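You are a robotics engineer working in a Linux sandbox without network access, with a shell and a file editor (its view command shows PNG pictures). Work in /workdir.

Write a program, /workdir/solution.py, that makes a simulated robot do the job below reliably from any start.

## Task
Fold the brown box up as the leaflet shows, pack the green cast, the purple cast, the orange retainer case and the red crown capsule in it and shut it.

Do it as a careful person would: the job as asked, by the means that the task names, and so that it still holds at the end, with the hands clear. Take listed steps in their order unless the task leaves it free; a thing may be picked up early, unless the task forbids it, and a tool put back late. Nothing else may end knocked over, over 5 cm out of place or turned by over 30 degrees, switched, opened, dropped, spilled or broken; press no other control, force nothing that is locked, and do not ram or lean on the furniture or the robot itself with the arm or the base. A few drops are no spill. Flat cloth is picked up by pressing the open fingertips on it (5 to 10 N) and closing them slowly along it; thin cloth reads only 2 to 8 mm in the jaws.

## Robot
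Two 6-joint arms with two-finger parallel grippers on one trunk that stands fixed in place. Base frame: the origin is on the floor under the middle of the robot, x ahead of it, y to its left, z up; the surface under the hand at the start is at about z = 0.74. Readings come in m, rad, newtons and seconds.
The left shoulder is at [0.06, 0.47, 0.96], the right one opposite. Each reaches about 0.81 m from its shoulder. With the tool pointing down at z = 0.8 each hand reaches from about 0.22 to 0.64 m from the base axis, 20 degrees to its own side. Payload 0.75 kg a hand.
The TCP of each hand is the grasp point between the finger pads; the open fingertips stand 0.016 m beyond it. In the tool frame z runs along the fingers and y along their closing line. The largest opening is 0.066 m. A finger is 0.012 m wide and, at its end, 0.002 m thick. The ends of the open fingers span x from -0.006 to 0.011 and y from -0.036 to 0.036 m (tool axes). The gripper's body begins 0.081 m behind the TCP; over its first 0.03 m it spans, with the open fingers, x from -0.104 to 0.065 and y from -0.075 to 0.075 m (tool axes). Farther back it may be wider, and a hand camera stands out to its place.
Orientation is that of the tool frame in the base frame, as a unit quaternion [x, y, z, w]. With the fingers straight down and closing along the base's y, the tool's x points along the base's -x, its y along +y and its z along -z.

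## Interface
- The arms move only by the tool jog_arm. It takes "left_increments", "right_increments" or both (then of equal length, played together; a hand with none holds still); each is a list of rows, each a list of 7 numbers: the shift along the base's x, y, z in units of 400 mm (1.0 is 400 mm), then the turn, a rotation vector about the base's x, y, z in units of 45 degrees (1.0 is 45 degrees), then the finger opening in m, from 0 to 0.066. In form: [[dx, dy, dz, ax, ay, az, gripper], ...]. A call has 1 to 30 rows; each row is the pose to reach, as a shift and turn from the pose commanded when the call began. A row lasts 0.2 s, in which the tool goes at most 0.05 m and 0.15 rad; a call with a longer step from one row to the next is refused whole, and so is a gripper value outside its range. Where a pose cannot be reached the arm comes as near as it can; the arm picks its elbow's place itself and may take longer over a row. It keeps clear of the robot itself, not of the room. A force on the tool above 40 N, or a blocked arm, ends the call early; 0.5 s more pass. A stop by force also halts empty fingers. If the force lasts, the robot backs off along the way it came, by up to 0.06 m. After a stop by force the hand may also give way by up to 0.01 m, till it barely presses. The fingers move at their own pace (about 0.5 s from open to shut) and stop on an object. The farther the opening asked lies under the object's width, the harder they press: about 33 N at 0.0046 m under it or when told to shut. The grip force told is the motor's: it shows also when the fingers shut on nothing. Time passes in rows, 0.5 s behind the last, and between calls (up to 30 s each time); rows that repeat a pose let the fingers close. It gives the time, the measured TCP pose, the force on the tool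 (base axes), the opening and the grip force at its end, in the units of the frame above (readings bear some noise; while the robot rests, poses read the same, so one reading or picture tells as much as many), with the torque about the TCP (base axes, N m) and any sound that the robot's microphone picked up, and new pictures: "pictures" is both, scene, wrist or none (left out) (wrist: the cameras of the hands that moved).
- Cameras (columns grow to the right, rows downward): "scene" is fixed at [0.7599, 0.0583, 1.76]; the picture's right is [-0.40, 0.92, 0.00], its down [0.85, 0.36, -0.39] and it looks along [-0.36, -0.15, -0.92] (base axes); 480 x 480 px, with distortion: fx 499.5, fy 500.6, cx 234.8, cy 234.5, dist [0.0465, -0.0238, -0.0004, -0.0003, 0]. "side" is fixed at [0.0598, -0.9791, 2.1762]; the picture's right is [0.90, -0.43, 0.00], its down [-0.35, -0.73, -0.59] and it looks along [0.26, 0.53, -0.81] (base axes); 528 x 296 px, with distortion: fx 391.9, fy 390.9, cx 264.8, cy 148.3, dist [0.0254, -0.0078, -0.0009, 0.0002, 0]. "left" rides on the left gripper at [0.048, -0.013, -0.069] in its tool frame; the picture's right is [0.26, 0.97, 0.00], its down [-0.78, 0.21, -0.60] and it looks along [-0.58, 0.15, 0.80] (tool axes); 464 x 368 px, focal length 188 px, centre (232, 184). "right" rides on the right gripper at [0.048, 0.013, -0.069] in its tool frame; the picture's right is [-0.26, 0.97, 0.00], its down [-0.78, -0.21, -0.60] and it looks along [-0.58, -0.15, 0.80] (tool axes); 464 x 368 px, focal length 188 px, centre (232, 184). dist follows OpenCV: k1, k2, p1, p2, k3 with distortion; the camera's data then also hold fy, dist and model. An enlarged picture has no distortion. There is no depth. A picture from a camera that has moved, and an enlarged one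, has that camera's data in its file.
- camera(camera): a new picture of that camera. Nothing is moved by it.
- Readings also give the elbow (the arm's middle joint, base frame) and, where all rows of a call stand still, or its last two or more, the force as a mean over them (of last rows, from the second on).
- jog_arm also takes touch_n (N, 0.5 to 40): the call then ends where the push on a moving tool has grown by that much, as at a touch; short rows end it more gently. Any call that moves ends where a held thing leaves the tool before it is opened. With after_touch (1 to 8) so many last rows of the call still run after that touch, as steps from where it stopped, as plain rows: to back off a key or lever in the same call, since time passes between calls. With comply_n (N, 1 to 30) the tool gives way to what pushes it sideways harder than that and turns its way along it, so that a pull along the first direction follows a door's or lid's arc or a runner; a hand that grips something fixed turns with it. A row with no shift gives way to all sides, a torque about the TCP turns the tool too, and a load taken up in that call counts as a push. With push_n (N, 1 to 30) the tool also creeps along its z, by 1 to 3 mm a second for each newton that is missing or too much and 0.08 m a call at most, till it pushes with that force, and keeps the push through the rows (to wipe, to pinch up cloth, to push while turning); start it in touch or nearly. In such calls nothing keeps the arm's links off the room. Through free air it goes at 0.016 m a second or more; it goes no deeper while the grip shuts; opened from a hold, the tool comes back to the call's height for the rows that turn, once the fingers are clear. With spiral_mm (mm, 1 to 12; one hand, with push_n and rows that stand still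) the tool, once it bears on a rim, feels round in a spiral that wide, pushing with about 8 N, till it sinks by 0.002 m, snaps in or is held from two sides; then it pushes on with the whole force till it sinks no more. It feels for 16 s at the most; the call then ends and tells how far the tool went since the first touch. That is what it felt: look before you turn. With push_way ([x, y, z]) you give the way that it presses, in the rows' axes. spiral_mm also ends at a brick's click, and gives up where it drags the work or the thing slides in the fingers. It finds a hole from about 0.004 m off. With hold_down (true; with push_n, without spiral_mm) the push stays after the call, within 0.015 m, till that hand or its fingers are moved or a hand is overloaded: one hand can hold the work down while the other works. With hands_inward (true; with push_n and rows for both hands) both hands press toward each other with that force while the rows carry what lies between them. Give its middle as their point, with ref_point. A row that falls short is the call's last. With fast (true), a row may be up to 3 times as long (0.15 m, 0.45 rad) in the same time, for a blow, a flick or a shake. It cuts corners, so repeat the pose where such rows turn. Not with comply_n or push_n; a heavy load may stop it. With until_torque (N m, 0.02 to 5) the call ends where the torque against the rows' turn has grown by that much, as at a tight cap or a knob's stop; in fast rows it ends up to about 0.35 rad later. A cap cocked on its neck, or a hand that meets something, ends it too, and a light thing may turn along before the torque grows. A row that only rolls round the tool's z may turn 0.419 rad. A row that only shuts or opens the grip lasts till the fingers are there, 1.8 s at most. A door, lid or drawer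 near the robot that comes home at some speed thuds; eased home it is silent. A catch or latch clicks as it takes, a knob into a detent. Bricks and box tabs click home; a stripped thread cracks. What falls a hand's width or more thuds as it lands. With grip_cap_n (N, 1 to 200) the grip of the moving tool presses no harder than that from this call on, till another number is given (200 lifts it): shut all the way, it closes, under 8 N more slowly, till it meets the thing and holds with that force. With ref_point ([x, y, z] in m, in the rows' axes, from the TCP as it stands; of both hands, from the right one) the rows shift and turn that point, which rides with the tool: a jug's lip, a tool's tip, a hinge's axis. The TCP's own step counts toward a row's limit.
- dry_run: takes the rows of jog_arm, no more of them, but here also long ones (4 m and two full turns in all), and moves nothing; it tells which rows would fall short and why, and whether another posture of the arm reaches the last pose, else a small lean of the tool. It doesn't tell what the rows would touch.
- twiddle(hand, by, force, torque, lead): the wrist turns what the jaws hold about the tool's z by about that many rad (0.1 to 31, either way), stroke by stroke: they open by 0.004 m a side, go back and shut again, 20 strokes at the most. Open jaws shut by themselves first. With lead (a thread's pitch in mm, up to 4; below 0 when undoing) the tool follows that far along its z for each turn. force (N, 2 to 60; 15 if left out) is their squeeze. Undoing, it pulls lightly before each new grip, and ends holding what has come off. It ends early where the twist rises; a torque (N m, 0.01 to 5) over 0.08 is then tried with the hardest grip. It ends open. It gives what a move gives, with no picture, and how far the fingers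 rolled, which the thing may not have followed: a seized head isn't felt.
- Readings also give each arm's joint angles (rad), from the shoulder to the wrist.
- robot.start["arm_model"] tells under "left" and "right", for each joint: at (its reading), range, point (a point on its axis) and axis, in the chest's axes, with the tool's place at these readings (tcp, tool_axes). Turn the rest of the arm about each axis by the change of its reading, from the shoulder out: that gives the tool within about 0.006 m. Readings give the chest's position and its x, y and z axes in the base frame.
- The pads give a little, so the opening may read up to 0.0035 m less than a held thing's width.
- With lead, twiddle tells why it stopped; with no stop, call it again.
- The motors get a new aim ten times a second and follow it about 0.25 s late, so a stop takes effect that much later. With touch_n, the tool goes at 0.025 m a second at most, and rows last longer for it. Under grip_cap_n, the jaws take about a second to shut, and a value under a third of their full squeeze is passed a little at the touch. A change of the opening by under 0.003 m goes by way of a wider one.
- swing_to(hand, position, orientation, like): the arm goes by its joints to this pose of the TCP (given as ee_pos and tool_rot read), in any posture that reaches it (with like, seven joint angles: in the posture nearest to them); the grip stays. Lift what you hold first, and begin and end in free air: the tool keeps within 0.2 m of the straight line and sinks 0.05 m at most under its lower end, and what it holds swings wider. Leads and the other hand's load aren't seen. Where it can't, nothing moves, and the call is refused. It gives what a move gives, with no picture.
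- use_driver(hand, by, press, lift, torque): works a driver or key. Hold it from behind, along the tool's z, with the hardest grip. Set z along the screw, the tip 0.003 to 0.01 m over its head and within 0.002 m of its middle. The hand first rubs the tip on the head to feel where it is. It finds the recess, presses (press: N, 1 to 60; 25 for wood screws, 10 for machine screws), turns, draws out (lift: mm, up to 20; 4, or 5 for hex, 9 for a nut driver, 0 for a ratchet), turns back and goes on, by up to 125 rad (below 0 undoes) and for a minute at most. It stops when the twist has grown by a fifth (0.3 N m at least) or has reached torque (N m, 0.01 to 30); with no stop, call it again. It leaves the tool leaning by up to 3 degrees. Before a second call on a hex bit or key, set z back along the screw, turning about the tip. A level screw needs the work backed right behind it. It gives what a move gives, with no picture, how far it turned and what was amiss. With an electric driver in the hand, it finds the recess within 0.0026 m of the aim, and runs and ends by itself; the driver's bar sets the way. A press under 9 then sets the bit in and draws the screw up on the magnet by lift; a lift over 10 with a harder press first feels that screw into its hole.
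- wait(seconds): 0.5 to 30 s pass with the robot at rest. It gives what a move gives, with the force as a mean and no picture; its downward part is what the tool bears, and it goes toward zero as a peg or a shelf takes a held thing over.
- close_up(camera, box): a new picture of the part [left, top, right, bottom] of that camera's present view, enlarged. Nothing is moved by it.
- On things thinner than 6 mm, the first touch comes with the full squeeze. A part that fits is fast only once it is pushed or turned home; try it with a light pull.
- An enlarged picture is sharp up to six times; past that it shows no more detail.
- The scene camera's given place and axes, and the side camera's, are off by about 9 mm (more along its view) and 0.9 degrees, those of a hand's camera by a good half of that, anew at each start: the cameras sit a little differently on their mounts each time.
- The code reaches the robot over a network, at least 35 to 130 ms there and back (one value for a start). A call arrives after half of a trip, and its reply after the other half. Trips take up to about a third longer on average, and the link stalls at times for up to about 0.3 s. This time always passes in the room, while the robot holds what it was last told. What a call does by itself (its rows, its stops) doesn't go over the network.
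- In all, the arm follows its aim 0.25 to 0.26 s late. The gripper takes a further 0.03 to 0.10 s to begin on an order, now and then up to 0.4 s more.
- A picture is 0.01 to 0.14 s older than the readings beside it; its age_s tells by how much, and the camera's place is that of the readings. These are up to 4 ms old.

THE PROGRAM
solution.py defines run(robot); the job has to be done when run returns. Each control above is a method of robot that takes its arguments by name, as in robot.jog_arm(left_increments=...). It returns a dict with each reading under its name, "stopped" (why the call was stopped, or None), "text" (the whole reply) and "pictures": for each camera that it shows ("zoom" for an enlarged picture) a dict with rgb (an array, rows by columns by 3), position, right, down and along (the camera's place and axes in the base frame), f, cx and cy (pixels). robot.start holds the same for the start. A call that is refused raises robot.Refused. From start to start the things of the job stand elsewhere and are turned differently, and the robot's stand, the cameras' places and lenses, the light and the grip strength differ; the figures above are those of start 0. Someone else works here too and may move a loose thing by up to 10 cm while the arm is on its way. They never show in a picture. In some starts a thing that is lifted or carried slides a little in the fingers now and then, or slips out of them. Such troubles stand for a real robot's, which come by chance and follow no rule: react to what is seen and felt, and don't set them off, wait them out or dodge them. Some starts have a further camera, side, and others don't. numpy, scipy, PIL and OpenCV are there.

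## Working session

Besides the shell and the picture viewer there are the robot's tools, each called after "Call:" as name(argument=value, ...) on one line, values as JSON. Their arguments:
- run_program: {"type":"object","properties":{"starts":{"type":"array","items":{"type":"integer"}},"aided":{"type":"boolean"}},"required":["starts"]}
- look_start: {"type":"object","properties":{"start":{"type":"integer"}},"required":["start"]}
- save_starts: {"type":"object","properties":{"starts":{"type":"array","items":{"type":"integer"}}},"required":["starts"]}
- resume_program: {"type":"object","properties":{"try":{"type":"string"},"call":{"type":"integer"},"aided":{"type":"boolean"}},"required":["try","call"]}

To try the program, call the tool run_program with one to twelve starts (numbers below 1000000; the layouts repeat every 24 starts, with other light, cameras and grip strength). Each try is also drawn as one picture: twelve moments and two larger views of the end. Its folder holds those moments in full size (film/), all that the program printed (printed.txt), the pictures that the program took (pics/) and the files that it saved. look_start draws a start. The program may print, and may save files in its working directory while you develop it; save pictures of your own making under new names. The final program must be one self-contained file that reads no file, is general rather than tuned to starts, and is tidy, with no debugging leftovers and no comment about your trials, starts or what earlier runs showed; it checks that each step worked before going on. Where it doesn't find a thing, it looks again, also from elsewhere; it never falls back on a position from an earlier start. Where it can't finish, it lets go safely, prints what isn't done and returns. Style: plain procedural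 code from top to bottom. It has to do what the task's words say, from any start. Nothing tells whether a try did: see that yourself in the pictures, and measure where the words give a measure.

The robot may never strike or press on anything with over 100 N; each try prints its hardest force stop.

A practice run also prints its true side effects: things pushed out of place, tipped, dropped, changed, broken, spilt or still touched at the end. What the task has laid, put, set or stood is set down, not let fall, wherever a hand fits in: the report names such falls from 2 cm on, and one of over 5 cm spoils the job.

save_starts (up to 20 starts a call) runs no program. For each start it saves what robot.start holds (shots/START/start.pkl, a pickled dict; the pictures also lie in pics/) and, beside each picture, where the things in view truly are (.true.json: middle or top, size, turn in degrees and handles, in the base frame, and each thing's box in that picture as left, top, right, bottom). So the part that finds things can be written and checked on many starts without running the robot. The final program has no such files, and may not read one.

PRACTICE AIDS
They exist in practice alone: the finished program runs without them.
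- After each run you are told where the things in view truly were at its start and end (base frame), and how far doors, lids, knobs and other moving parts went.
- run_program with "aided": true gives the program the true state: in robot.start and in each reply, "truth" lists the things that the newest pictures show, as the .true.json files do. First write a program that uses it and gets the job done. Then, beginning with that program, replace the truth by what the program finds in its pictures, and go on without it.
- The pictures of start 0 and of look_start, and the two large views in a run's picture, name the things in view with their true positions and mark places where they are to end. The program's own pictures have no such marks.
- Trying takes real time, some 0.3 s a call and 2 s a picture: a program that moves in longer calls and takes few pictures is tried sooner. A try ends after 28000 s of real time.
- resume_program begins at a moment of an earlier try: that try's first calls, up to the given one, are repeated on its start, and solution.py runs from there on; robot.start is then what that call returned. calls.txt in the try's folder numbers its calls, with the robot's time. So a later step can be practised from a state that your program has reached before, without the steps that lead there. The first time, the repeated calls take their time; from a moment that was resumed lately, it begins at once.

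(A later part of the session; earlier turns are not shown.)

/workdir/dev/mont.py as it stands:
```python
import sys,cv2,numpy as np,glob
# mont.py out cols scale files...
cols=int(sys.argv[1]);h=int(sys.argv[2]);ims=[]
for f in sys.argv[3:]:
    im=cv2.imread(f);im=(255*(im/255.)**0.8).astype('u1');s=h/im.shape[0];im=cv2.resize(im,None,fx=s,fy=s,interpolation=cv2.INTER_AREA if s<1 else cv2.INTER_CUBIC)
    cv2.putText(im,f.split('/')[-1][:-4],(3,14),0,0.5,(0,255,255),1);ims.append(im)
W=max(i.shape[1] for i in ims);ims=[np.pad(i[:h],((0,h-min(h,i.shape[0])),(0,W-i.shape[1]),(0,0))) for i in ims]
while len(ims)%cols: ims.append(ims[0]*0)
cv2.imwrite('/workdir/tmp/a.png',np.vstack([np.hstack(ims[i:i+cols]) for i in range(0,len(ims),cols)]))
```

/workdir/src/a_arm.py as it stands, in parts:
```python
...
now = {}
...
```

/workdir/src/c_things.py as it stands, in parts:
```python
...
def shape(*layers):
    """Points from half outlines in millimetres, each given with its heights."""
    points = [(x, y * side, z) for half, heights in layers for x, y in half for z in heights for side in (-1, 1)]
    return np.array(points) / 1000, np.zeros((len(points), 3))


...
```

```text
truly, at the end (base frame, m): brown box middle [0.385, -0.031, 0.741], turned -3.0 degrees; green cast middle [0.348, 0.008, 0.757], turned -95.0 degrees; brown box inside top [0.385, -0.029, 0.743], turned -3.0 degrees; purple cast middle [0.424, 0.012, 0.757], turned -90.0 degrees; orange retainer case middle [0.343, -0.064, 0.756], turned -93.0 degrees; red crown capsule middle [0.421, -0.063, 0.754], turned -93.0 degrees; teal t-shirt middle [0.436, -0.55, 0.785], its own corners (two of the hem, then the upper outer ends) [[0.48, -0.414, 0.746], [0.454, -0.55, 0.745], [0.359, -0.464, 0.747],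 [0.515, -0.48, 0.745]], the middle of its top edge [0.427, -0.69, 0.753], 13% lying open; dispatch tray middle [0.416, -0.277, 0.746], turned -88.0 degrees; folded teal t-shirt middle [0.502, 0.503, 0.769], turned -89.0 degrees; folded teal t-shirt middle [0.507, 0.507, 0.749], turned -91.0 degrees; brown box wall top middle [0.382, -0.11, 0.787], turned to 81.8 degrees (shut 90.0, open 0.0); brown box left front ear middle [0.318, -0.106, 0.764], turned to 89.6 degrees (shut 90.0, open 0.0); grey laundry basket middle [0.565, -0.55, 0.765], turned -90.0 degrees; brown box front wall middle [0.381, -0.113, 0.764], turned to 89.4 degrees (shut 90.0, open 0.0); brown box inner wall middle [0.382, -0.106, 0.765], turned to 97.2 degrees (shut 90.0, open 0.0); brown box lid flap middle [0.382, -0.102, 0.769], turned to 88.6 degrees (shut 90.0, open 0.0)
truly, parts that move: brown box left side turns from 90 (shut) to 0 (open) degrees: 0 at the start, -0.1 to 149.2 on the way, 89 at the end; brown box left back ear turns from 90 (shut) to 0 (open) degrees: 0 at the start, -38.6 to 136.4 on the way, 89.5 at the end; brown box left front ear turns from 90 (shut) to 0 (open) degrees: -0 at the start, -38.6 to 138.5 on the way, 89.6 at the end; brown box front wall turns from 90 (shut) to 0 (open) degrees: -0 at the start, -0.1 to 91 on the way, 89.4 at the end; brown box back wall turns from 90 (shut) to 0 (open) degrees: -0 at the start, -1.2 to 90.6 on the way, 88.9 at the end; brown box wall top turns from 90 (shut) to 0 (open) degrees: -0 at the start, -0 to 97.8 on the way, 81.8 at the end; brown box inner wall turns from 90 (shut) to 0 (open) degrees: 0 at the start, 0 to 109.5 on the way, 97.2 at the end; brown box left lid wing turns from 90 (shut) to 0 (open) degrees: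 0 at the start, 0 to 142.6 on the way, 87.4 at the end
Trying to crease the sides: the left hand has no hold of the card.
Trying to crease the sides: the left hand has no hold of the card.
The box is packed and shut.

start 132: the program ran to its end; ended at 998 s after 439 calls; force stops 1, the hardest at 40 N; side effects: none; picture: runs/057_start132/film.png
truly, at the start (base frame, m): brown box middle [0.402, 0.047, 0.741], turned 21.0 degrees; green cast middle [0.362, -0.224, 0.758], turned -97.0 degrees; brown box inside top [0.401, 0.048, 0.743], turned 21.0 degrees; purple cast middle [0.454, -0.319, 0.758], turned -97.0 degrees; orange retainer case middle [0.465, -0.234, 0.757], turned -97.0 degrees; red crown capsule middle [0.354, -0.312, 0.755], turned -97.0 degrees; brown box left side middle [0.296, 0.005, 0.741], turned to 0.0 degrees (shut 90.0, open 0.0); brown box back wall middle [0.365, 0.144, 0.741], turned to -0.0 degrees (shut 90.0, open 0.0); dispatch tray middle [0.409, -0.271, 0.746], turned -97.0 degrees; brown box left back ear middle [0.258, 0.102, 0.741], turned to 0.0 degrees (shut 90.0, open 0.0); brown box front wall middle [0.44, -0.051, 0.741], turned to -0.0 degrees (shut 90.0, open 0.0); brown box left front ear middle [0.334, -0.094, 0.741], turned to -0.0 degrees (shut 90.0, open 0.0); brown box wall top middle [0.449, -0.075, 0.741], turned to -0.0 degrees (shut 90.0, open 0.0); brown box right side middle [0.509, 0.088, 0.741], turned to 0.0 degrees (shut 90.0, open 0.0); brown box inner wall middle [0.458, -0.099, 0.741], turned to 0.0 degrees (shut 90.0, open 0.0); brown box right back ear middle [0.471, 0.184, 0.741], turned to 0.0 degrees (shut 90.0, open 0.0)
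truly, at the end (base frame, m): brown box middle [0.382, -0.022, 0.741], turned -3.0 degrees; green cast middle [0.346, 0.022, 0.757], turned -94.0 degrees; brown box inside top [0.382, -0.02, 0.743], turned -3.0 degrees; purple cast middle [0.419, 0.014, 0.757], turned -91.0 degrees; orange retainer case middle [0.34, -0.053, 0.756], turned -94.0 degrees; red crown capsule middle [0.417, -0.054, 0.754], turned -92.0 degrees; teal t-shirt middle [0.386, -0.55, 0.785], its own corners (two of the hem, then the upper outer ends) [[0.43, -0.414, 0.746], [0.404, -0.55, 0.745], [0.309, -0.464, 0.747], [0.465, -0.48, 0.745]], the middle of its top edge [0.377, -0.69, 0.753], 13% lying open; folded teal t-shirt middle [0.452, 0.503, 0.769], turned -89.0 degrees; folded teal t-shirt middle [0.457, 0.507, 0.749], turned -91.0 degrees; dispatch tray middle [0.409, -0.271, 0.746], turned -97.0 degrees; grey laundry basket middle [0.515, -0.55, 0.765], turned -90.0 degrees; brown box wall top middle [0.378, -0.101, 0.787], turned to 86.0 degrees (shut 90.0, open 0.0); brown box left front ear middle [0.315, -0.097, 0.764], turned to 89.6 degrees (shut 90.0, open 0.0); brown box front wall middle [0.378, -0.104, 0.764], turned to 89.4 degrees (shut 90.0, open 0.0); brown box lid flap middle [0.379, -0.092, 0.772], turned to 87.0 degrees (shut 90.0, open 0.0); brown box inner wall middle [0.378, -0.097, 0.765], turned to 93.8 degrees (shut 90.0, open 0.0)
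truly, parts that move: brown box left side turns from 90 (shut) to 0 (open) degrees: 0 at the start, -0.2 to 149.1 on the way, 89.1 at the end; brown box back wall turns from 90 (shut) to 0 (open) degrees: -0 at the start, -1.3 to 90.6 on the way, 87 at the end; brown box left back ear turns from 90 (shut) to 0 (open) degrees: 0 at the start, -38.3 to 138 on the way, 89.3 at the end; brown box front wall turns from 90 (shut) to 0 (open) degrees: -0 at the start, -0.1 to 90.9 on the way, 89.4 at the end; brown box left front ear turns from 90 (shut) to 0 (open) degrees: -0 at the start, -38.3 to 138 on the way, 89.6 at the end; brown box wall top turns from 90 (shut) to 0 (open) degrees: -0 at the start, -0 to 97.6 on the way, 86 at the end; brown box right side turns from 90 (shut) to 0 (open) degrees: 0 at the start, 0 to 148.7 on the way, 89.7 at the end; brown box inner wall turns from 90 (shut) to 0 (open) degrees: 0 at the start, 0 to 109.5 on the way, 93.8 at the end
Trying to crease the sides: the left hand has no hold of the card.
The box is packed and shut.

start 133: the program ran to its end; ended at 985 s after 409 calls; force stops 0; side effects: none; picture: runs/057_start133/film.png
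truly, at the start (base frame, m): brown box middle [0.359, 0.021, 0.741], turned -7.0 degrees; green cast middle [0.35, -0.239, 0.758], turned -85.0 degrees; brown box inside top [0.36, 0.023, 0.743], turned -7.0 degrees; purple cast middle [0.459, -0.314, 0.758], turned -85.0 degrees; orange retainer case middle [0.453, -0.228, 0.757], turned -85.0 degrees; red crown capsule middle [0.359, -0.327, 0.755], turned -85.0 degrees; brown box front wall middle [0.346, -0.082, 0.741], turned to -0.0 degrees (shut 90.0, open 0.0); brown box left side middle [0.246, 0.036, 0.741], turned to 0.0 degrees (shut 90.0, open 0.0); brown box back wall middle [0.373, 0.124, 0.741], turned to -0.0 degrees (shut 90.0, open 0.0); brown box right side middle [0.473, 0.006, 0.741], turned to 0.0 degrees (shut 90.0, open 0.0); brown box wall top middle [0.343, -0.108, 0.741], turned to -0.0 degrees (shut 90.0, open 0.0); brown box left front ear middle [0.233, -0.07, 0.741], turned to -0.0 degrees (shut 90.0, open 0.0); brown box left back ear middle [0.26, 0.138, 0.741], turned to 0.0 degrees (shut 90.0, open 0.0); brown box inner wall middle [0.339, -0.133, 0.741], turned to 0.0 degrees (shut 90.0, open 0.0); brown box right front ear middle [0.459, -0.1, 0.741], turned to -0.0 degrees (shut 90.0, open 0.0); dispatch tray middle [0.405, -0.276, 0.746], turned -85.0 degrees
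truly, at the end (base frame, m): brown box middle [0.379, -0.028, 0.741], turned -2.0 degrees; green cast middle [0.341, 0.009, 0.757], turned -94.0 degrees; brown box inside top [0.379, -0.026, 0.743], turned -2.0 degrees; purple cast middle [0.418, 0.012, 0.757], turned -89.0 degrees; orange retainer case middle [0.337, -0.064, 0.756], turned -93.0 degrees; red crown capsule middle [0.415, -0.058, 0.754], turned -92.0 degrees; teal t-shirt middle [0.386, -0.55, 0.785], its own corners (two of the hem, then the upper outer ends) [[0.43, -0.414, 0.746], [0.404, -0.55, 0.745], [0.309, -0.464, 0.747], [0.465, -0.48, 0.745]], the middle of its top edge [0.377, -0.69, 0.753], 13% lying open; folded teal t-shirt middle [0.452, 0.503, 0.769], turned -89.0 degrees; folded teal t-shirt middle [0.457, 0.507, 0.749], turned -91.0 degrees; dispatch tray middle [0.405, -0.276, 0.746], turned -85.0 degrees; grey laundry basket middle [0.515, -0.55, 0.765], turned -90.0 degrees; brown box wall top middle [0.376, -0.107, 0.787], turned to 82.3 degrees (shut 90.0, open 0.0); brown box left front ear middle [0.312, -0.104, 0.764], turned to 89.6 degrees (shut 90.0, open 0.0); brown box front wall middle [0.376, -0.11, 0.764], turned to 89.4 degrees (shut 90.0, open 0.0); brown box inner wall middle [0.376, -0.103, 0.765], turned to 96.7 degrees (shut 90.0, open 0.0); brown box lid flap middle [0.376, -0.099, 0.77], turned to 89.2 degrees (shut 90.0, open 0.0)
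truly, parts that move: brown box front wall turns from 90 (shut) to 0 (open) degrees: -0 at the start, -0.1 to 90.6 on the way, 89.4 at the end; brown box left side turns from 90 (shut) to 0 (open) degrees: 0 at the start, -0.1 to 149.3 on the way, 89 at the end; brown box back wall turns from 90 (shut) to 0 (open) degrees: -0 at the start, -1.2 to 90.6 on the way, 89.7 at the end; brown box right side turns from 90 (shut) to 0 (open) degrees: 0 at the start, 0 to 151.5 on the way, 89.7 at the end; brown box wall top turns from 90 (shut) to 0 (open) degrees: -0 at the start, -0 to 97.7 on the way, 82.3 at the end; brown box left front ear turns from 90 (shut) to 0 (open) degrees: -0 at the start, -40.2 to 138.1 on the way, 89.6 at the end; brown box left back ear turns from 90 (shut) to 0 (open) degrees: 0 at the start, -40.1 to 138.1 on the way, 89.5 at the end; brown box inner wall turns from 90 (shut) to 0 (open) degrees: 0 at the start, 0 to 106.4 on the way, 96.7 at the end
Trying to crease the sides: the left hand has no hold of the card.
The box is packed and shut.

start 134: the program ran to its end; ended at 1004 s after 446 calls; force stops 2, the hardest at 40 N; side effects: none; picture: runs/057_start134/film.png
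truly, at the start (base frame, m): brown box middle [0.398, 0.01, 0.741], turned 17.0 degrees; green cast middle [0.364, -0.231, 0.758], turned -88.0 degrees; brown box inside top [0.397, 0.012, 0.743], turned 17.0 degrees; purple cast middle [0.469, -0.311, 0.758], turned -88.0 degrees; orange retainer case middle [0.467, -0.225, 0.757], turned -88.0 degrees; red crown capsule middle [0.369, -0.32, 0.755], turned -88.0 degrees; brown box back wall middle [0.368, 0.11, 0.741], turned to -0.0 degrees (shut 90.0, open 0.0); brown box left side middle [0.288, -0.022, 0.741], turned to 0.0 degrees (shut 90.0, open 0.0); brown box left back ear middle [0.259, 0.077, 0.741], turned to 0.0 degrees (shut 90.0, open 0.0); dispatch tray middle [0.417, -0.271, 0.746], turned -88.0 degrees; brown box lid middle [0.34, 0.205, 0.741], turned to -0.0 degrees (shut 90.0, open 0.0); brown box front wall middle [0.427, -0.089, 0.741], turned to -0.0 degrees (shut 90.0, open 0.0); brown box right side middle [0.507, 0.043, 0.741], turned to 0.0 degrees (shut 90.0, open 0.0); brown box right back ear middle [0.477, 0.142, 0.741], turned to 0.0 degrees (shut 90.0, open 0.0); brown box left lid wing middle [0.239, 0.179, 0.741], turned to 0.0 degrees (shut 90.0, open 0.0); brown box left front ear middle [0.319, -0.124, 0.741], turned to -0.0 degrees (shut 90.0, open 0.0)
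truly, at the end (base frame, m): brown box middle [0.38, -0.02, 0.741], turned -4.0 degrees; green cast middle [0.345, 0.022, 0.757], turned -96.0 degrees; brown box inside top [0.381, -0.018, 0.743], turned -4.0 degrees; purple cast middle [0.422, 0.019, 0.757], turned -92.0 degrees; orange retainer case middle [0.339, -0.049, 0.756], turned -95.0 degrees; red crown capsule middle [0.415, -0.051, 0.754], turned -94.0 degrees; teal t-shirt middle [0.436, -0.55, 0.785], its own corners (two of the hem, then the upper outer ends) [[0.48, -0.414, 0.746], [0.455, -0.55, 0.745], [0.359, -0.464, 0.747], [0.515, -0.48, 0.745]], the middle of its top edge [0.427, -0.689, 0.753], 13% lying open; folded teal t-shirt middle [0.501, 0.503, 0.769], turned -89.0 degrees; dispatch tray middle [0.417, -0.271, 0.746], turned -88.0 degrees; folded teal t-shirt middle [0.507, 0.507, 0.749], turned -91.0 degrees; brown box wall top middle [0.375, -0.098, 0.787], turned to 83.9 degrees (shut 90.0, open 0.0); brown box left front ear middle [0.312, -0.094, 0.764], turned to 89.6 degrees (shut 90.0, open 0.0); brown box front wall middle [0.375, -0.102, 0.764], turned to 89.4 degrees (shut 90.0, open 0.0); grey laundry basket middle [0.565, -0.55, 0.765], turned -90.0 degrees; brown box inner wall middle [0.375, -0.094, 0.765], turned to 95.2 degrees (shut 90.0, open 0.0); brown box lid flap middle [0.376, -0.09, 0.762], turned to 86.4 degrees (shut 90.0, open 0.0)
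truly, parts that move: brown box back wall turns from 90 (shut) to 0 (open) degrees: -0 at the start, -1.2 to 90.6 on the way, 89.4 at the end; brown box left side turns from 90 (shut) to 0 (open) degrees: 0 at the start, -0.1 to 148.6 on the way, 89.5 at the end; brown box left back ear turns from 90 (shut) to 0 (open) degrees: 0 at the start, -35.8 to 137.6 on the way, 89.5 at the end; brown box lid turns from 90 (shut) to 0 (open) degrees: -0 at the start, -12.6 to 93.5 on the way, 93.5 at the end; brown box front wall turns from 90 (shut) to 0 (open) degrees: -0 at the start, -0.1 to 90.9 on the way, 89.4 at the end; brown box right side turns from 90 (shut) to 0 (open) degrees: 0 at the start, 0 to 150.7 on the way, 89.5 at the end; brown box right back ear turns from 90 (shut) to 0 (open) degrees: 0 at the start, -46.2 to 136.8 on the way, 89.5 at the end; brown box left lid wing turns from 90 (shut) to 0 (open) degrees: 0 at the start, 0 to 143.5 on the way, 87.6 at the end
Trying to crease the sides: the left hand has no hold of the card.
Trying to pack the orange retainer case: the orange retainer case is no longer where it was.
The box is packed and shut.

start 135: the program ran to its end; ended at 986 s after 422 calls; force stops 0; side effects: none; picture: runs/057_start135/film.png
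truly, at the start (base frame, m): brown box middle [0.38, 0.018, 0.741], turned 0.0 degrees; green cast middle [0.328, -0.244, 0.758], turned -88.0 degrees; brown box inside top [0.38, 0.02, 0.743], turned 0.0 degrees; purple cast middle [0.433, -0.324, 0.758], turned -88.0 degrees; orange retainer case middle [0.431, -0.238, 0.757], turned -88.0 degrees; red crown capsule middle [0.333, -0.333, 0.755], turned -88.0 degrees; brown box left side middle [0.266, 0.019, 0.741], turned to -0.0 degrees (shut 90.0, open 0.0); brown box left front ear middle [0.265, -0.088, 0.741], turned to -0.0 degrees (shut 90.0, open 0.0); brown box front wall middle [0.379, -0.086, 0.741], turned to -0.0 degrees (shut 90.0, open 0.0); brown box left back ear middle [0.267, 0.123, 0.741], turned to 0.0 degrees (shut 90.0, open 0.0); brown box wall top middle [0.379, -0.112, 0.741], turned to -0.0 degrees (shut 90.0, open 0.0); brown box inner wall middle [0.379, -0.137, 0.741], turned to 0.0 degrees (shut 90.0, open 0.0); brown box back wall middle [0.381, 0.123, 0.741], turned to -0.0 degrees (shut 90.0, open 0.0); brown box right side middle [0.494, 0.018, 0.741], turned to 0.0 degrees (shut 90.0, open 0.0); brown box right front ear middle [0.493, -0.089, 0.741], turned to -0.0 degrees (shut 90.0, open 0.0); teal t-shirt middle [0.436, -0.55, 0.785], its own corners (two of the hem, then the upper outer ends) [[0.48, -0.414, 0.746], [0.455, -0.55, 0.745], [0.359, -0.464, 0.747], [0.515, -0.48, 0.745]], the middle of its top edge [0.427, -0.689, 0.753], 13% lying open
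truly, at the end (base frame, m): brown box middle [0.391, -0.023, 0.741], turned -3.0 degrees; green cast middle [0.353, 0.017, 0.757], turned -95.0 degrees; brown box inside top [0.391, -0.021, 0.743], turned -3.0 degrees; purple cast middle [0.431, 0.019, 0.757], turned -91.0 degrees; orange retainer case middle [0.351, -0.055, 0.756], turned -94.0 degrees; red crown capsule middle [0.427, -0.053, 0.754], turned -93.0 degrees; teal t-shirt middle [0.436, -0.55, 0.785], its own corners (two of the hem, then the upper outer ends) [[0.48, -0.414, 0.746], [0.455, -0.55, 0.745], [0.359, -0.464, 0.747], [0.515, -0.48, 0.745]], the middle of its top edge [0.427, -0.689, 0.753], 13% lying open; dispatch tray middle [0.382, -0.284, 0.746], turned -88.0 degrees; folded teal t-shirt middle [0.501, 0.503, 0.769], turned -89.0 degrees; folded teal t-shirt middle [0.507, 0.507, 0.749], turned -91.0 degrees; brown box wall top middle [0.387, -0.101, 0.787], turned to 83.3 degrees (shut 90.0, open 0.0); brown box left front ear middle [0.323, -0.097, 0.764], turned to 89.6 degrees (shut 90.0, open 0.0); grey laundry basket middle [0.565, -0.55, 0.765], turned -90.0 degrees; brown box front wall middle [0.386, -0.104, 0.764], turned to 89.4 degrees (shut 90.0, open 0.0); brown box inner wall middle [0.387, -0.097, 0.765], turned to 95.7 degrees (shut 90.0, open 0.0); brown box lid flap middle [0.387, -0.093, 0.77], turned to 89.3 degrees (shut 90.0, open 0.0)
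truly, parts that move: brown box left side turns from 90 (shut) to 0 (open) degrees: -0 at the start, -0.2 to 149 on the way, 89 at the end; brown box left front ear turns from 90 (shut) to 0 (open) degrees: -0 at the start, -38 to 137.7 on the way, 89.6 at the end; brown box front wall turns from 90 (shut) to 0 (open) degrees: -0 at the start, -0.1 to 91 on the way, 89.4 at the end; brown box left back ear turns from 90 (shut) to 0 (open) degrees: 0 at the start, -37.9 to 138.2 on the way, 89.6 at the end; brown box wall top turns from 90 (shut) to 0 (open) degrees: -0 at the start, -0 to 97.1 on the way, 83.3 at the end; brown box inner wall turns from 90 (shut) to 0 (open) degrees: 0 at the start, 0 to 111 on the way, 95.7 at the end; brown box back wall turns from 90 (shut) to 0 (open) degrees: -0 at the start, -1.2 to 90.6 on the way, 90 at the end; brown box right side turns from 90 (shut) to 0 (open) degrees: 0 at the start, 0 to 149 on the way, 89.1 at the end
Trying to crease the sides: the left hand has no hold of the card.
The box is packed and shut.
```

```bash
cd /workdir
awk '$2>380' runs/057_start129/calls.txt | grep -v close_up | cut -c1-140 | head -90; ls runs/057_start129/pics | tail -50 | grep png | tr '\n' ' '
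```

```text
170 382.1 s jog_arm
171 383.4 s jog_arm
172 385.0 s jog_arm
173 386.4 s jog_arm
174 387.4 s jog_arm
175 388.4 s jog_arm
176 390.2 s jog_arm
177 392.0 s jog_arm
178 395.0 s jog_arm
179 398.9 s jog_arm
180 398.9 s camera
182 403.2 s jog_arm
183 404.4 s jog_arm
184 406.0 s jog_arm
186 410.7 s jog_arm
187 412.1 s jog_arm
188 413.3 s jog_arm
189 420.0 s jog_arm
190 433.6 s wait
191 435.8 s jog_arm
192 438.8 s jog_arm
193 443.6 s jog_arm
194 445.2 s jog_arm
195 446.6 s jog_arm
196 453.4 s jog_arm
197 467.0 s wait
198 469.3 s jog_arm
199 472.3 s jog_arm
200 474.1 s jog_arm
201 476.1 s jog_arm
202 477.5 s jog_arm
203 479.2 s jog_arm
205 481.9 s jog_arm
206 483.6 s jog_arm
207 485.2 s jog_arm
208 486.1 s jog_arm
209 489.3 s jog_arm
210 492.8 s jog_arm
211 497.4 s wait
212 501.2 s jog_arm
213 502.4 s jog_arm
214 503.3 s swing_to
215 507.3 s jog_arm
216 508.4 s wait
217 508.5 s camera
219 515.0 s jog_arm
220 521.7 s jog_arm
221 525.3 s jog_arm
222 526.8 s jog_arm
223 528.4 s jog_arm
224 530.0 s jog_arm
225 531.6 s jog_arm
226 533.2 s jog_arm
227 534.9 s jog_arm
228 536.5 s jog_arm
229 537.5 s jog_arm
230 539.4 s jog_arm
231 540.7 s jog_arm
232 541.6 s swing_to
233 545.0 s jog_arm
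234 548.1 s jog_arm
235 552.0 s jog_arm
236 552.0 s camera
238 556.3 s jog_arm
239 557.6 s jog_arm
240 559.2 s jog_arm
242 563.0 s jog_arm
243 569.7 s jog_arm
244 573.3 s jog_arm
245 574.9 s jog_arm
246 576.7 s jog_arm
247 578.3 s jog_arm
248 579.9 s jog_arm
249 581.5 s jog_arm
250 583.1 s jog_arm
251 584.7 s jog_arm
252 585.7 s jog_arm
253 587.5 s jog_arm
254 591.1 s jog_arm
255 595.8 s jog_arm
256 595.8 s camera
258 599.9 s jog_arm
259 601.3 s jog_arm
260 602.9 s jog_arm
262 606.9 s jog_arm
263 613.5 s jog_arm
264 617.1 s jog_arm
265 618.7 s jog_arm
266 620.5 s jog_arm
267 622.1 s jog_arm
162_zoom.png 174_scene.png 175_zoom.png 176_zoom.png 179_right.png 197_scene.png 198_zoom.png 213_scene.png 214_zoom.png 218_zoom.png 240_zoom.png 254_right.png 255_zoom.png 275_scene.png 276_zoom.png 280_zoom.png 296_scene.png 297_zoom.png 301_zoom.png 317_scene.png 318_zoom.png 322_zoom.png 340_scene.png 341_zoom.png 345_zoom.png 
```

View /workdir/runs/057_start129/film.png

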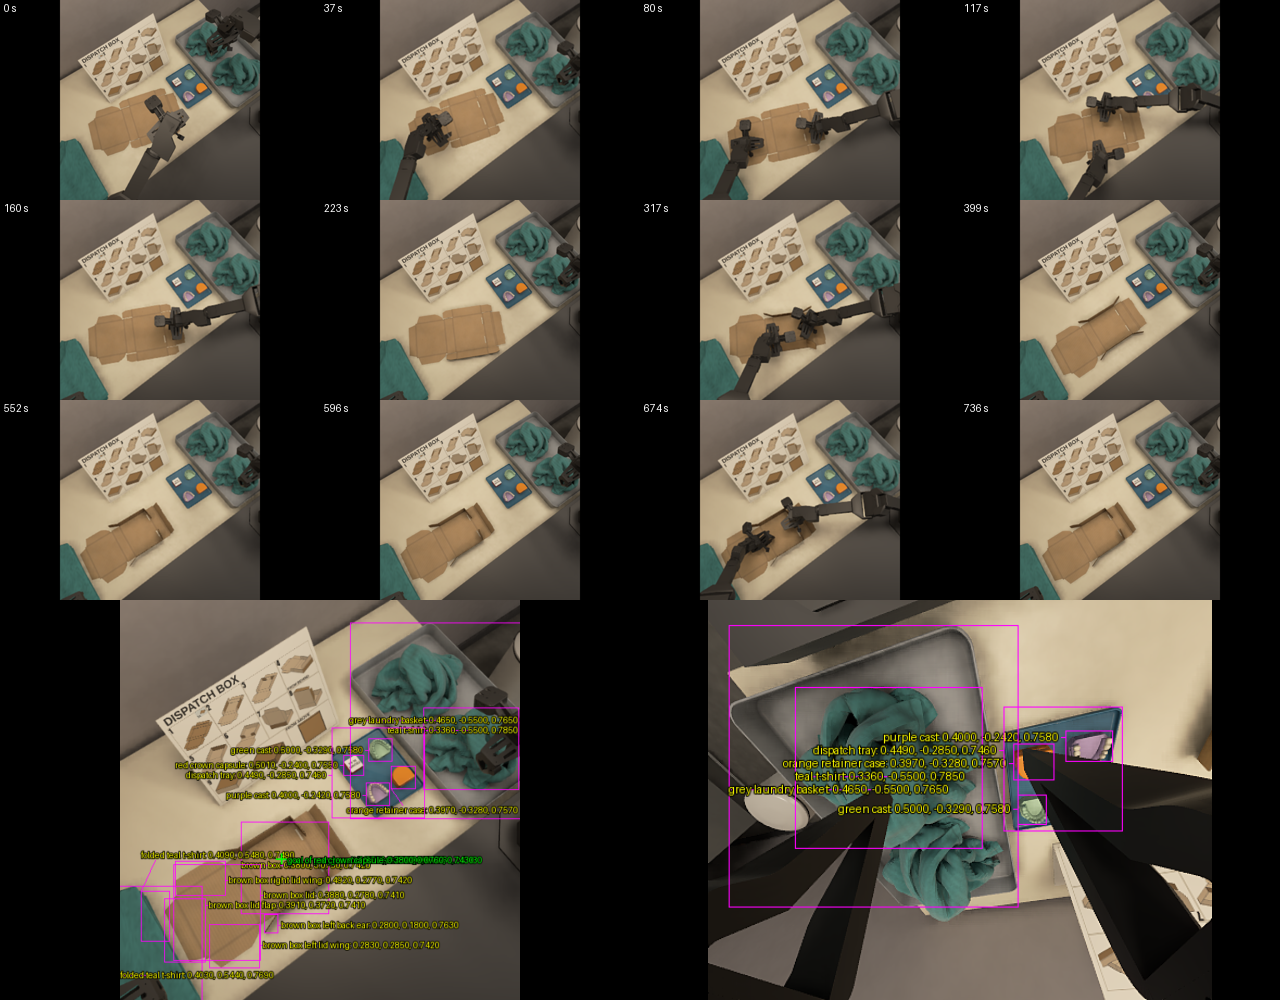

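```bash
cd /workdir && P=runs/057_start129/pics; python3 - <<E
import cv2
for n in ("218_zoom","240_zoom","255_zoom","276_zoom","280_zoom"):
    im=cv2.imread("$P/"+n+".png");h,w=im.shape[:2]
    cv2.imwrite("tmp/"+n+".png",im[int(h*.1):int(h*.8),int(w*.25):int(w*.95)])
im=cv2.imread("$P/254_right.png");cv2.imwrite("tmp/254_right.png",im[:,48:416])
E
python3 dev/mont.py 3 440 tmp/218_zoom.png tmp/240_zoom.png tmp/254_right.png tmp/255_zoom.png tmp/276_zoom.png tmp/280_zoom.png; grep -n "def find_angle" -A22 src/c_see.py; cat dev/rebuild.py | head -60
```

```text
214:def find_angle(pictures, name, candidates):
215-    """Try angles of one hinge and keep the one whose outline agrees best with the pictures."""
216-    scores = np.zeros(len(candidates))
217-    for picture in pictures:
218-        pose = camera_pose(picture)
219-        for i, angle in enumerate(candidates):
220-            poses = panel_poses(angles={name: angle})
221-            edges = find_edges(picture, pose, poses, 4)
222-            scores[i] += np.exp(-(edge_errors(picture, pose, edge_points(poses), edges) / 3) ** 2).sum()
223-    now["angles"][name] = float(candidates[scores.argmax()])
224-    return now["angles"][name]
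225-
226-
227-def close_view(middle, radius):
228-    """An enlarged picture of a place from the scene camera."""
229-    plain = now["scene"]["picture"]
230-    pixels, depth = project(plain, camera_pose(plain), middle)
231-    size = plain["rgb"].shape[1::-1]
232-    half = int(min(radius * plain["f"] / depth[0], min(size) / 2))
233-    u, v = np.clip(pixels[0], half, np.array(size) - half).astype(int)
234-    return take("scene", [int(u - half), int(v - half), int(u + half), int(v + half)])
235-
236-
# python3 dev/rebuild.py RUNDIR START CALL -> state pkl of an untraced try, from its pictures
import sys,pickle,json,glob,numpy as np,cv2
from scipy.spatial.transform import Rotation
run,start,call=sys.argv[1],sys.argv[2],int(sys.argv[3])
G={};exec(open(run+'/solution.py').read(),G);now=G['now']
files=sorted(f for f in glob.glob(run+'/pics/*.png') if '/000_' not in f)
def load(f):
    d=json.load(open(f[:-3]+'json'));d['rgb']=cv2.imread(f)[...,::-1].copy();return d
class Rb:
    start=pickle.load(open(f'/workdir/shots/{start}/start.pkl','rb'));Refused=KeyboardInterrupt
    def camera(camera):
        f=files.pop(0);assert camera in f,(camera,f);return {'pictures':{camera:load(f)}}
    def close_up(camera,box):
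        f=files.pop(0);assert 'zoom' in f,f;return {'pictures':{'zoom':load(f)}}
G['begin'](Rb);now['reply']=dict(Rb.start)
def put(h,pose,**k):
    now['reply'][h+'_tool_rot']=Rotation.from_matrix(pose[1]).as_quat();now['reply'][h+'_ee_pos']=pose[0]-pose[1]@G['TIP'];now[h]['sure']=True
def f(paths,*a,**o):
    for h,p in paths.items(): put(h,p[-1])
    return True
G['follow']=f;G['swing']=put
G['survey']()
print('box',now['box'],'edge',now['edge'],{h:np.degrees(now[h]['offset']).round(1) for h in ('left','right')})
now['box']=np.array([0.385,-0.028,np.radians(-3)])
now['angles'].update({'far side':89,'near side':89,'front wall':90,'wall top':85,'inner wall':95,'far front ear':90,'near front ear':90,
  'far back ear':84,'near back ear':84,'back wall':41,'lid':-2,'flap':56,'far wing':87,'near wing':87})
S={k:({a:b for a,b in v.items() if a!='picture'} if isinstance(v,dict) else v) for k,v in now.items() if k not in('robot','reply')}
S['scene']['picture']={k:(v[...,:0] if k=='rgb' else v) for k,v in now['scene']['picture'].items() if k!='smooth'}
t=[float(l.split()[1]) for l in open(run+'/calls.txt') if l.split()[0]==str(call)][0]
S['at']=np.r_[np.zeros(6),t]
for h in ('left','right'): S[h]['sure']=False
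pickle.dump(S,open(f'{run}/state_{call}.pkl','wb'));print('t',t)
```

View /workdir/tmp/a.png

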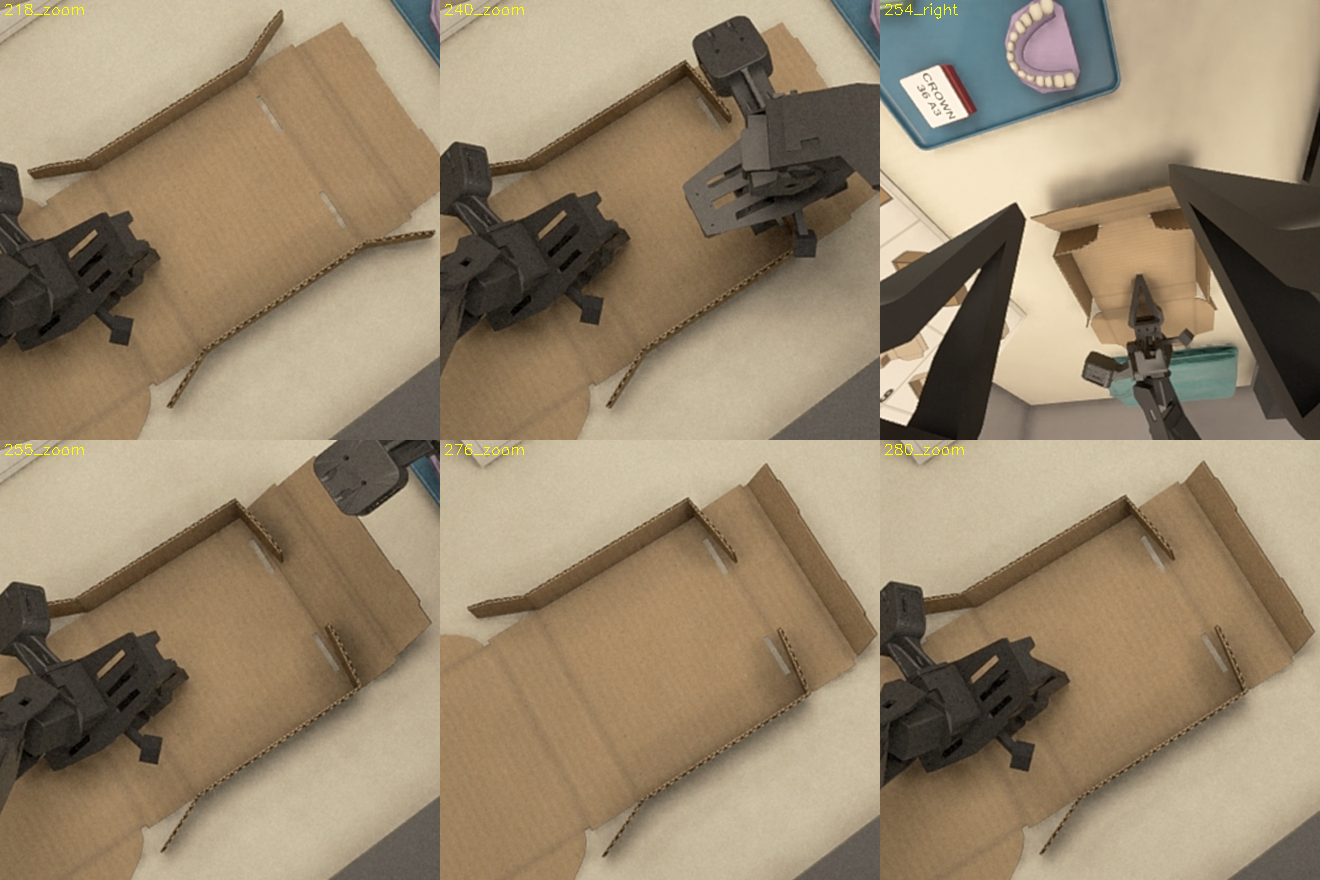

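```bash
cd /workdir && ls runs/057_start125/pics/*.png | xargs -n1 basename | awk -F_ '$1>335' | tr '\n' ' '; sed -n 1,60p src/c_see.py; ls dev shots | tr '\n' ' '
```

```text
344_zoom.png 345_zoom.png 355_zoom.png 365_zoom.png 377_zoom.png 378_scene.png 379_zoom.png 380_right.png 381_zoom.png 384_right.png 386_scene.png 387_zoom.png 388_scene.png 389_zoom.png 390_right.png 391_zoom.png 394_right.png 396_scene.png 397_zoom.png 398_scene.png 399_zoom.png 400_right.png 401_zoom.png 404_right.png 406_scene.png 407_zoom.png 408_scene.png 409_zoom.png 410_right.png 411_zoom.png 414_right.png 420_zoom.png 426_right.png 428_zoom.png 429_scene.png 430_zoom.png 431_right.png 432_zoom.png 435_right.png 441_zoom.png 447_right.png 449_scene.png 450_zoom.png 451_right.png 452_zoom.png 455_right.png 461_zoom.png 467_right.png 469_scene.png 470_zoom.png 471_right.png 472_zoom.png 475_right.png 481_zoom.png 487_right.png 489_scene.png 490_zoom.png 491_zoom.png 495_zoom.png 515_zoom.png 518_right.png 
# ---------------------------------------------------------------- pictures

# The two corners of the open fingers that a hand's camera sees best, in the tool's axes.
FINGER_CORNERS = np.array([[0.006, -0.033, -0.0015], [0.006, 0.033, -0.0015]])


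def given_pose(picture):
    axes = np.stack([picture["right"], picture["down"], picture["along"]], 1)
    return np.array(picture["position"], float), Rotation.from_matrix(axes).as_matrix()


def take(camera, box=None):
    """A new picture, with what is needed to tell where it was taken from."""
    robot = now["robot"]
    reply = robot.close_up(camera=camera, box=box) if box else robot.camera(camera=camera)
    picture = dict(reply["pictures"]["zoom" if box else camera], camera=camera)
    picture["smooth"] = cv2.GaussianBlur(picture["rgb"].astype("f4"), (0, 0), 0.7)
    if camera in HANDS:
        lens, lens_axes = given_pose(picture)
        nominal = now[camera]["lens"]
        axes = lens_axes @ nominal[1].T
        picture["joints"] = inverse(camera, (lens - axes @ nominal[0], axes))
    return picture


def camera_pose(picture, offset=None, mount=None):
    """Where the camera truly was, by the calibration."""
    camera = picture["camera"]
    mount = now[camera]["mount"] if mount is None else mount
    if camera not in HANDS:
        point, axes = given_pose(picture)
        return point + mount[:3], turn(mount[3:]) @ axes
    offset = now[camera]["offset"] if offset is None else offset
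    point, axes = forward(camera, picture["joints"] + offset)
    lens, lens_axes = now[camera]["lens"]
    return point + axes @ (lens + mount[:3]), axes @ turn(mount[3:]) @ lens_axes


def project(picture, pose, points):
    """Pixels and depths of points."""
    d = (np.atleast_2d(points) - pose[0]) @ pose[1]
    x, y = (d[:, :2] / np.maximum(d[:, 2:], 1e-3)).T
    if picture.get("dist") is not None:
        k = picture["dist"]
        r = np.minimum(x * x + y * y, 1.0)
        gain = 1 + k[0] * r + k[1] * r * r + k[4] * r ** 3
        x, y = (x * gain + 2 * k[2] * x * y + k[3] * (r + 2 * x * x),
                y * gain + 2 * k[3] * x * y + k[2] * (r + 2 * y * y))
    pixels = np.c_[picture["cx"] + picture["f"] * x, picture["cy"] + picture.get("fy", picture["f"]) * y]
    return pixels, d[:, 2]


def colours_at(picture, pixels):
    pixels = np.clip(pixels, -1e4, 1e4).astype("f4")
    return cv2.remap(picture["smooth"], pixels[..., 0], pixels[..., 1], cv2.INTER_LINEAR)


def from_above(picture, xs, ys, z):
    """The picture as a map of the level z; rows run along x and columns along y."""
dev: b_see_old.py check.py dev.py fake.py fk.sh lib0.py mont.py off.py reach.py rebuild.py sub.py tail.py trace.py vis0.py  shots: 0 1 10 105 107 11 12 13 14 15 16 17 18 19 2 20 21 22 23 3 4 5 6 7 8 9 
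```

Call:
save_starts(starts=[118,125,129])

```text
shots/118: start.pkl, pics/000_scene.true.json, pics/000_right.true.json, pics/000_left.true.json, pics/000_side.true.json
shots/125: start.pkl, pics/000_scene.true.json, pics/000_right.true.json, pics/000_left.true.json, pics/000_side.true.json
shots/129: start.pkl, pics/000_scene.true.json, pics/000_right.true.json, pics/000_left.true.json, pics/000_side.true.json
```

```bash
cd /workdir && P=runs/057_start125/pics; python3 dev/mont.py 3 330 $P/381_zoom.png $P/384_right.png $P/394_right.png $P/404_right.png $P/414_right.png $P/426_right.png; python3 dev/rebuild.py runs/057_start125 125 350; python3 dev/rebuild.py runs/057_start129 129 218; cat dev/trace.py | head -70; cat tmp/e2.py
```

```text
box [ 0.3931212   0.04685622 -0.27635796] edge 0.2600000000000001 {'left': array([ 1.8, -0.4,  0.5, -2.5,  2. ,  0.9]), 'right': array([-0.2, -0.3,  0.3,  2.3, -1.7,  0.2])}
t 853.4
box [ 0.44226329  0.00155634 -0.28540551] edge 0.18400000000000005 {'left': array([-0.9,  0.3, -0.3,  2.4, -2.8, -0.2]), 'right': array([-0.6,  0.2, -0.3,  0.7, -1.7,  2. ])}
t 508.6

DEPTH=[0];TRUTH=[True];LAST={}
def tline(full=False):
    if not TRUTH[0]: return ''
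    plain=now['scene']['picture'];px,d=project(plain,camera_pose(plain),at(0,0.02,0));half=int(min(0.33*plain['f']/d[0],240));u,v=np.clip(px[0],half,480-half)
    r=now['robot'].close_up(camera='scene',box=[int(u-half),int(v-half),int(u+half),int(v+half)])
    T={t['name']:t for t in r.get('truth',[])};b=T.get('brown box');out=[]
    if b: out.append('d(%.0f %.0f %.1f)'%(*(np.array(b['centre'][:2])-now['box'][:2])*1000,b['yaw']-np.degrees(now['box'][2]))+(' tilt%.0f'%b['tilt'] if b['tilt']>1 else ''))
    for n,t in T.items():
        if 'now' in t:
            n=short(n);a=t['now']
            if abs(a-LAST.get(n,0))>(0.6 if full and abs(a)>3 else 2.5): out.append('%s=%.0f'%(''.join(w[0] for w in n.split()) if ' ' in n else n,a));LAST[n]=a
        elif n in THINGS:
            c=np.array(t['centre'])
            if n in LAST and np.linalg.norm(c-LAST[n])>0.003: out.append('%s@%s y%.0f t%.0f'%(n[:3],mm(in_box(c)).round().astype(int),t['yaw'],t.get('tilt',0)))
            if n not in LAST or np.linalg.norm(c-LAST[n])>0.003: LAST[n]=c
    return ' '.join(out)
def fmt(x):
    if isinstance(x,dict): return '' if 'rgb' in x else 'n=%d'%sum(x.values())
    if isinstance(x,(tuple,list,np.ndarray)): return '('+' '.join(fmt(y) for y in x)+')'
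    if isinstance(x,(float,np.floating)): return '%.1f'%(x*1000) if abs(x)<0.6 else '%.2f'%x if abs(x)<4 else '%.0f'%x
    return '' if x is None else str(x)
def trace(name,tr=True,extra=None):
    f=globals()[name]
    def g(*a,**k):
        r=f(*a,**k)
        print('  ',name,*[x for x in a if isinstance(x,str)],fmt(r),extra(*a,**k) if extra else '',tline() if tr else '')
        return r
    globals()[name]=g
def hand_state(h,*a,**k): return 'w%.1f'%(opening(h)*1000)
for n in ('sweep','catch_edge','pinch'): trace(n,n!='catch_edge',hand_state)
for n in ('bend','lead','refine','set_down','pick'): trace(n)
trace('look',True,lambda:fmt(now['box']))
trace('calibrate',False,lambda *a:str([(np.degrees(now[h]['mount'][3:]).round(1).tolist(),mm(now[h]['mount'][:3]).round().tolist()) for h in HANDS]));trace('grip',False);trace('find_angle',False);trace('find_thing',False);trace('match_box',False) if 0 else 0
trace('check_pinch',True,hand_state)
_track=track
def track(p,loose=(),*a):
    r=_track(p,loose,*a)
    if loose or sum(r.values())<120: print('   track',sum(r.values()),{n:(round(now['angles'][n]),r[n]) for n in loose})
    return r
_match=match_box
def match_box(*a):
    r=_match(*a)
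    if r[0]<0.88: print('   match %.2f'%r[0])
    return r
_do=do
def do(title,step,*a):
    print('##',title);r=_do(title,step,*a);print('  =>',r,tline(True))
    if r: mark('%02d'%([s[0] for s in job()].index(title)+1))
    return r
_pause=pause
def pause(t):
    _pause(t)
    if t==12 and now['right']['grip']==0.024: print('   pressed',rd('right'),mm(in_box(where('right')[0])),tline(True))
CHECK[0]=False
def ftrace():
    global follow
    f=follow
    def g(paths,*a,**k):
        r=f(paths,*a,**k)
        print('     f',' '.join('%s %s'%(h[0],rd(h)) for h in paths),tline(True));return r
    follow=g
BIAS=[-0.016,0,0,0,0,0]
_ff=flap_finger
def flap_finger(*a):
    p,R=_ff(*a);return p+box_pose()[1]@Y*BIAS[0],R
_pl=press_lid
def press_lid():
    BIAS.pop(0);return _pl()
def run(robot):
    restore(robot)
    for h in HANDS: now[h].update(command=read_pose(h),sure=False,press=0,grip=OPEN)
    for h in HANDS: swing(h,park_pose(h))
    ftrace()
    do('shut the lid',shut_lid)
    for h in HANDS: park(h)
```

View /workdir/tmp/a.png

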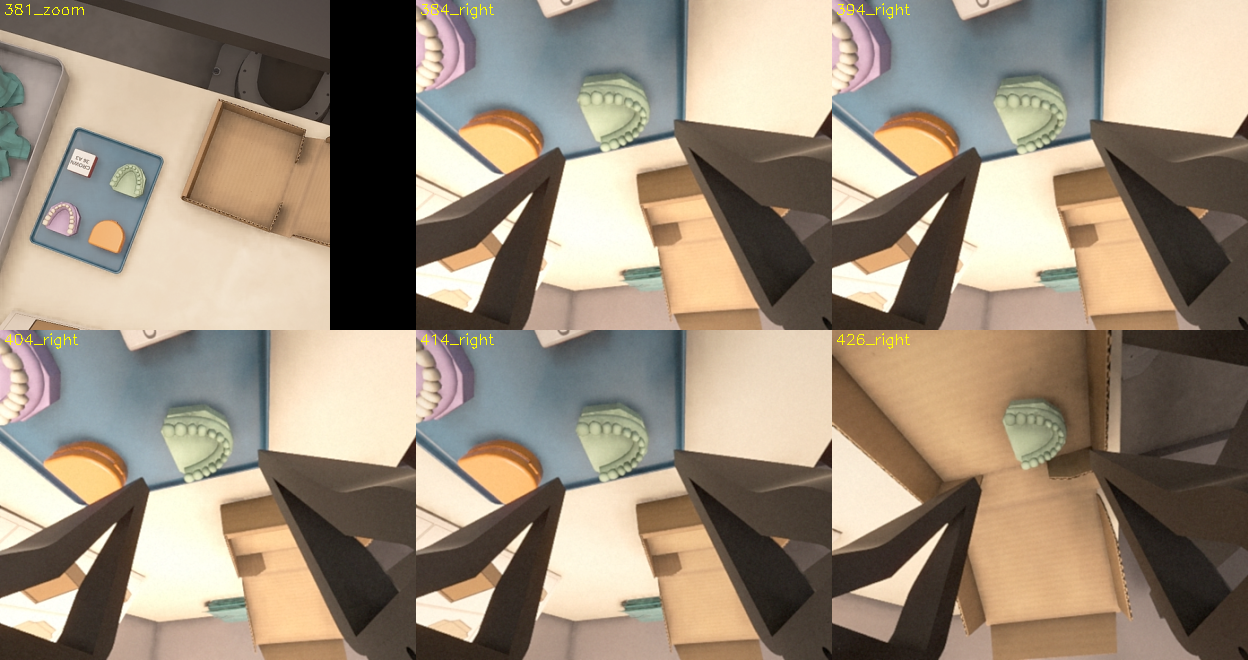

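```bash
cd /workdir && cat > tmp/m.py <<'E'
import sys,pickle,json,glob,numpy as np,cv2
G={};exec(''.join(open(f).read() for f in sorted(glob.glob('src/*.py'))),G);now=G['now']
now.update(pickle.load(open('runs/057_start125/state_350.pkl','rb')))
def load(f,cam):
    d=json.load(open(f[:-3]+'json'));d['rgb']=cv2.imread(f)[...,::-1].copy()
    class R:
        def camera(camera): return {'pictures':{camera:d}}
    now['robot']=R;return G['take'](cam)
ims=[]
for n in (384,394,404,414):
    p=load(f'runs/057_start125/pics/{n}_right.png','right');m=G['colour_mask'](p,'green');print(n,G['find_thing']('green cast',p))
    L=np.log(p['smooth']+4);dk=L.min(2);w=np.median(L[dk>np.percentile(dk,88)],0);L-=w
    print(np.exp(w)-4,[(round(float(L[v,u,0]-L[v,u,1]),2),round(float(L[v,u,2]-L[v,u,1]),2),round(float(L[v,u].max()),2)) for u,v in((205,130),(215,90),(245,120),(200,110),(160,100),(150,40))])
    im=p['rgb'][...,::-1].copy();im[m>0]=im[m>0]//2+[128,0,128];ims.append(im[:220,100:340])
cv2.imwrite('tmp/a.png',np.hstack(ims))
E
python3 tmp/m.py; ls tmp/*.py | tr '\n' ' '
```

```text
384 (None, inf)
[254.49634 254.20892 231.51616] [(-0.01, -0.15, -0.14), (-0.06, -0.13, -0.49), (-0.04, -0.15, -0.15), (-0.01, -0.14, -0.16), (-0.11, 0.15, -0.46), (-0.18, 0.16, -0.69)]
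394 (None, inf)
[254.461   253.51028 223.77516] [(-0.02, -0.12, -0.19), (-0.1, -0.06, -0.93), (-0.08, -0.13, -0.53), (-0.03, -0.13, -0.23), (-0.12, 0.18, -0.5), (-0.16, 0.19, -0.71)]
404 (None, inf)
[254.44061 254.068   228.19101] [(-0.02, -0.14, -0.17), (-0.08, -0.09, -0.72), (-0.04, -0.13, -0.22), (-0.02, -0.13, -0.17), (-0.12, 0.16, -0.46), (-0.14, 0.17, -0.71)]
414 (array([ 0.46360132, -0.21838308, -0.01055482]), np.float64(0.0004108325879661491))
[254.04166 235.33488 205.65108] [(-0.09, -0.12, -0.18), (-0.13, -0.1, -0.46), (-0.11, -0.09, -0.16), (-0.09, -0.11, -0.2), (-0.2, 0.17, -0.47), (-0.23, 0.19, -0.7)]
tmp/e.py tmp/e2.py tmp/final.py tmp/geo.py tmp/h.py tmp/items.py tmp/lay.py tmp/m.py tmp/o.py tmp/rect.py tmp/t.py tmp/t2.py tmp/v.py tmp/w.py tmp/x.py 
```

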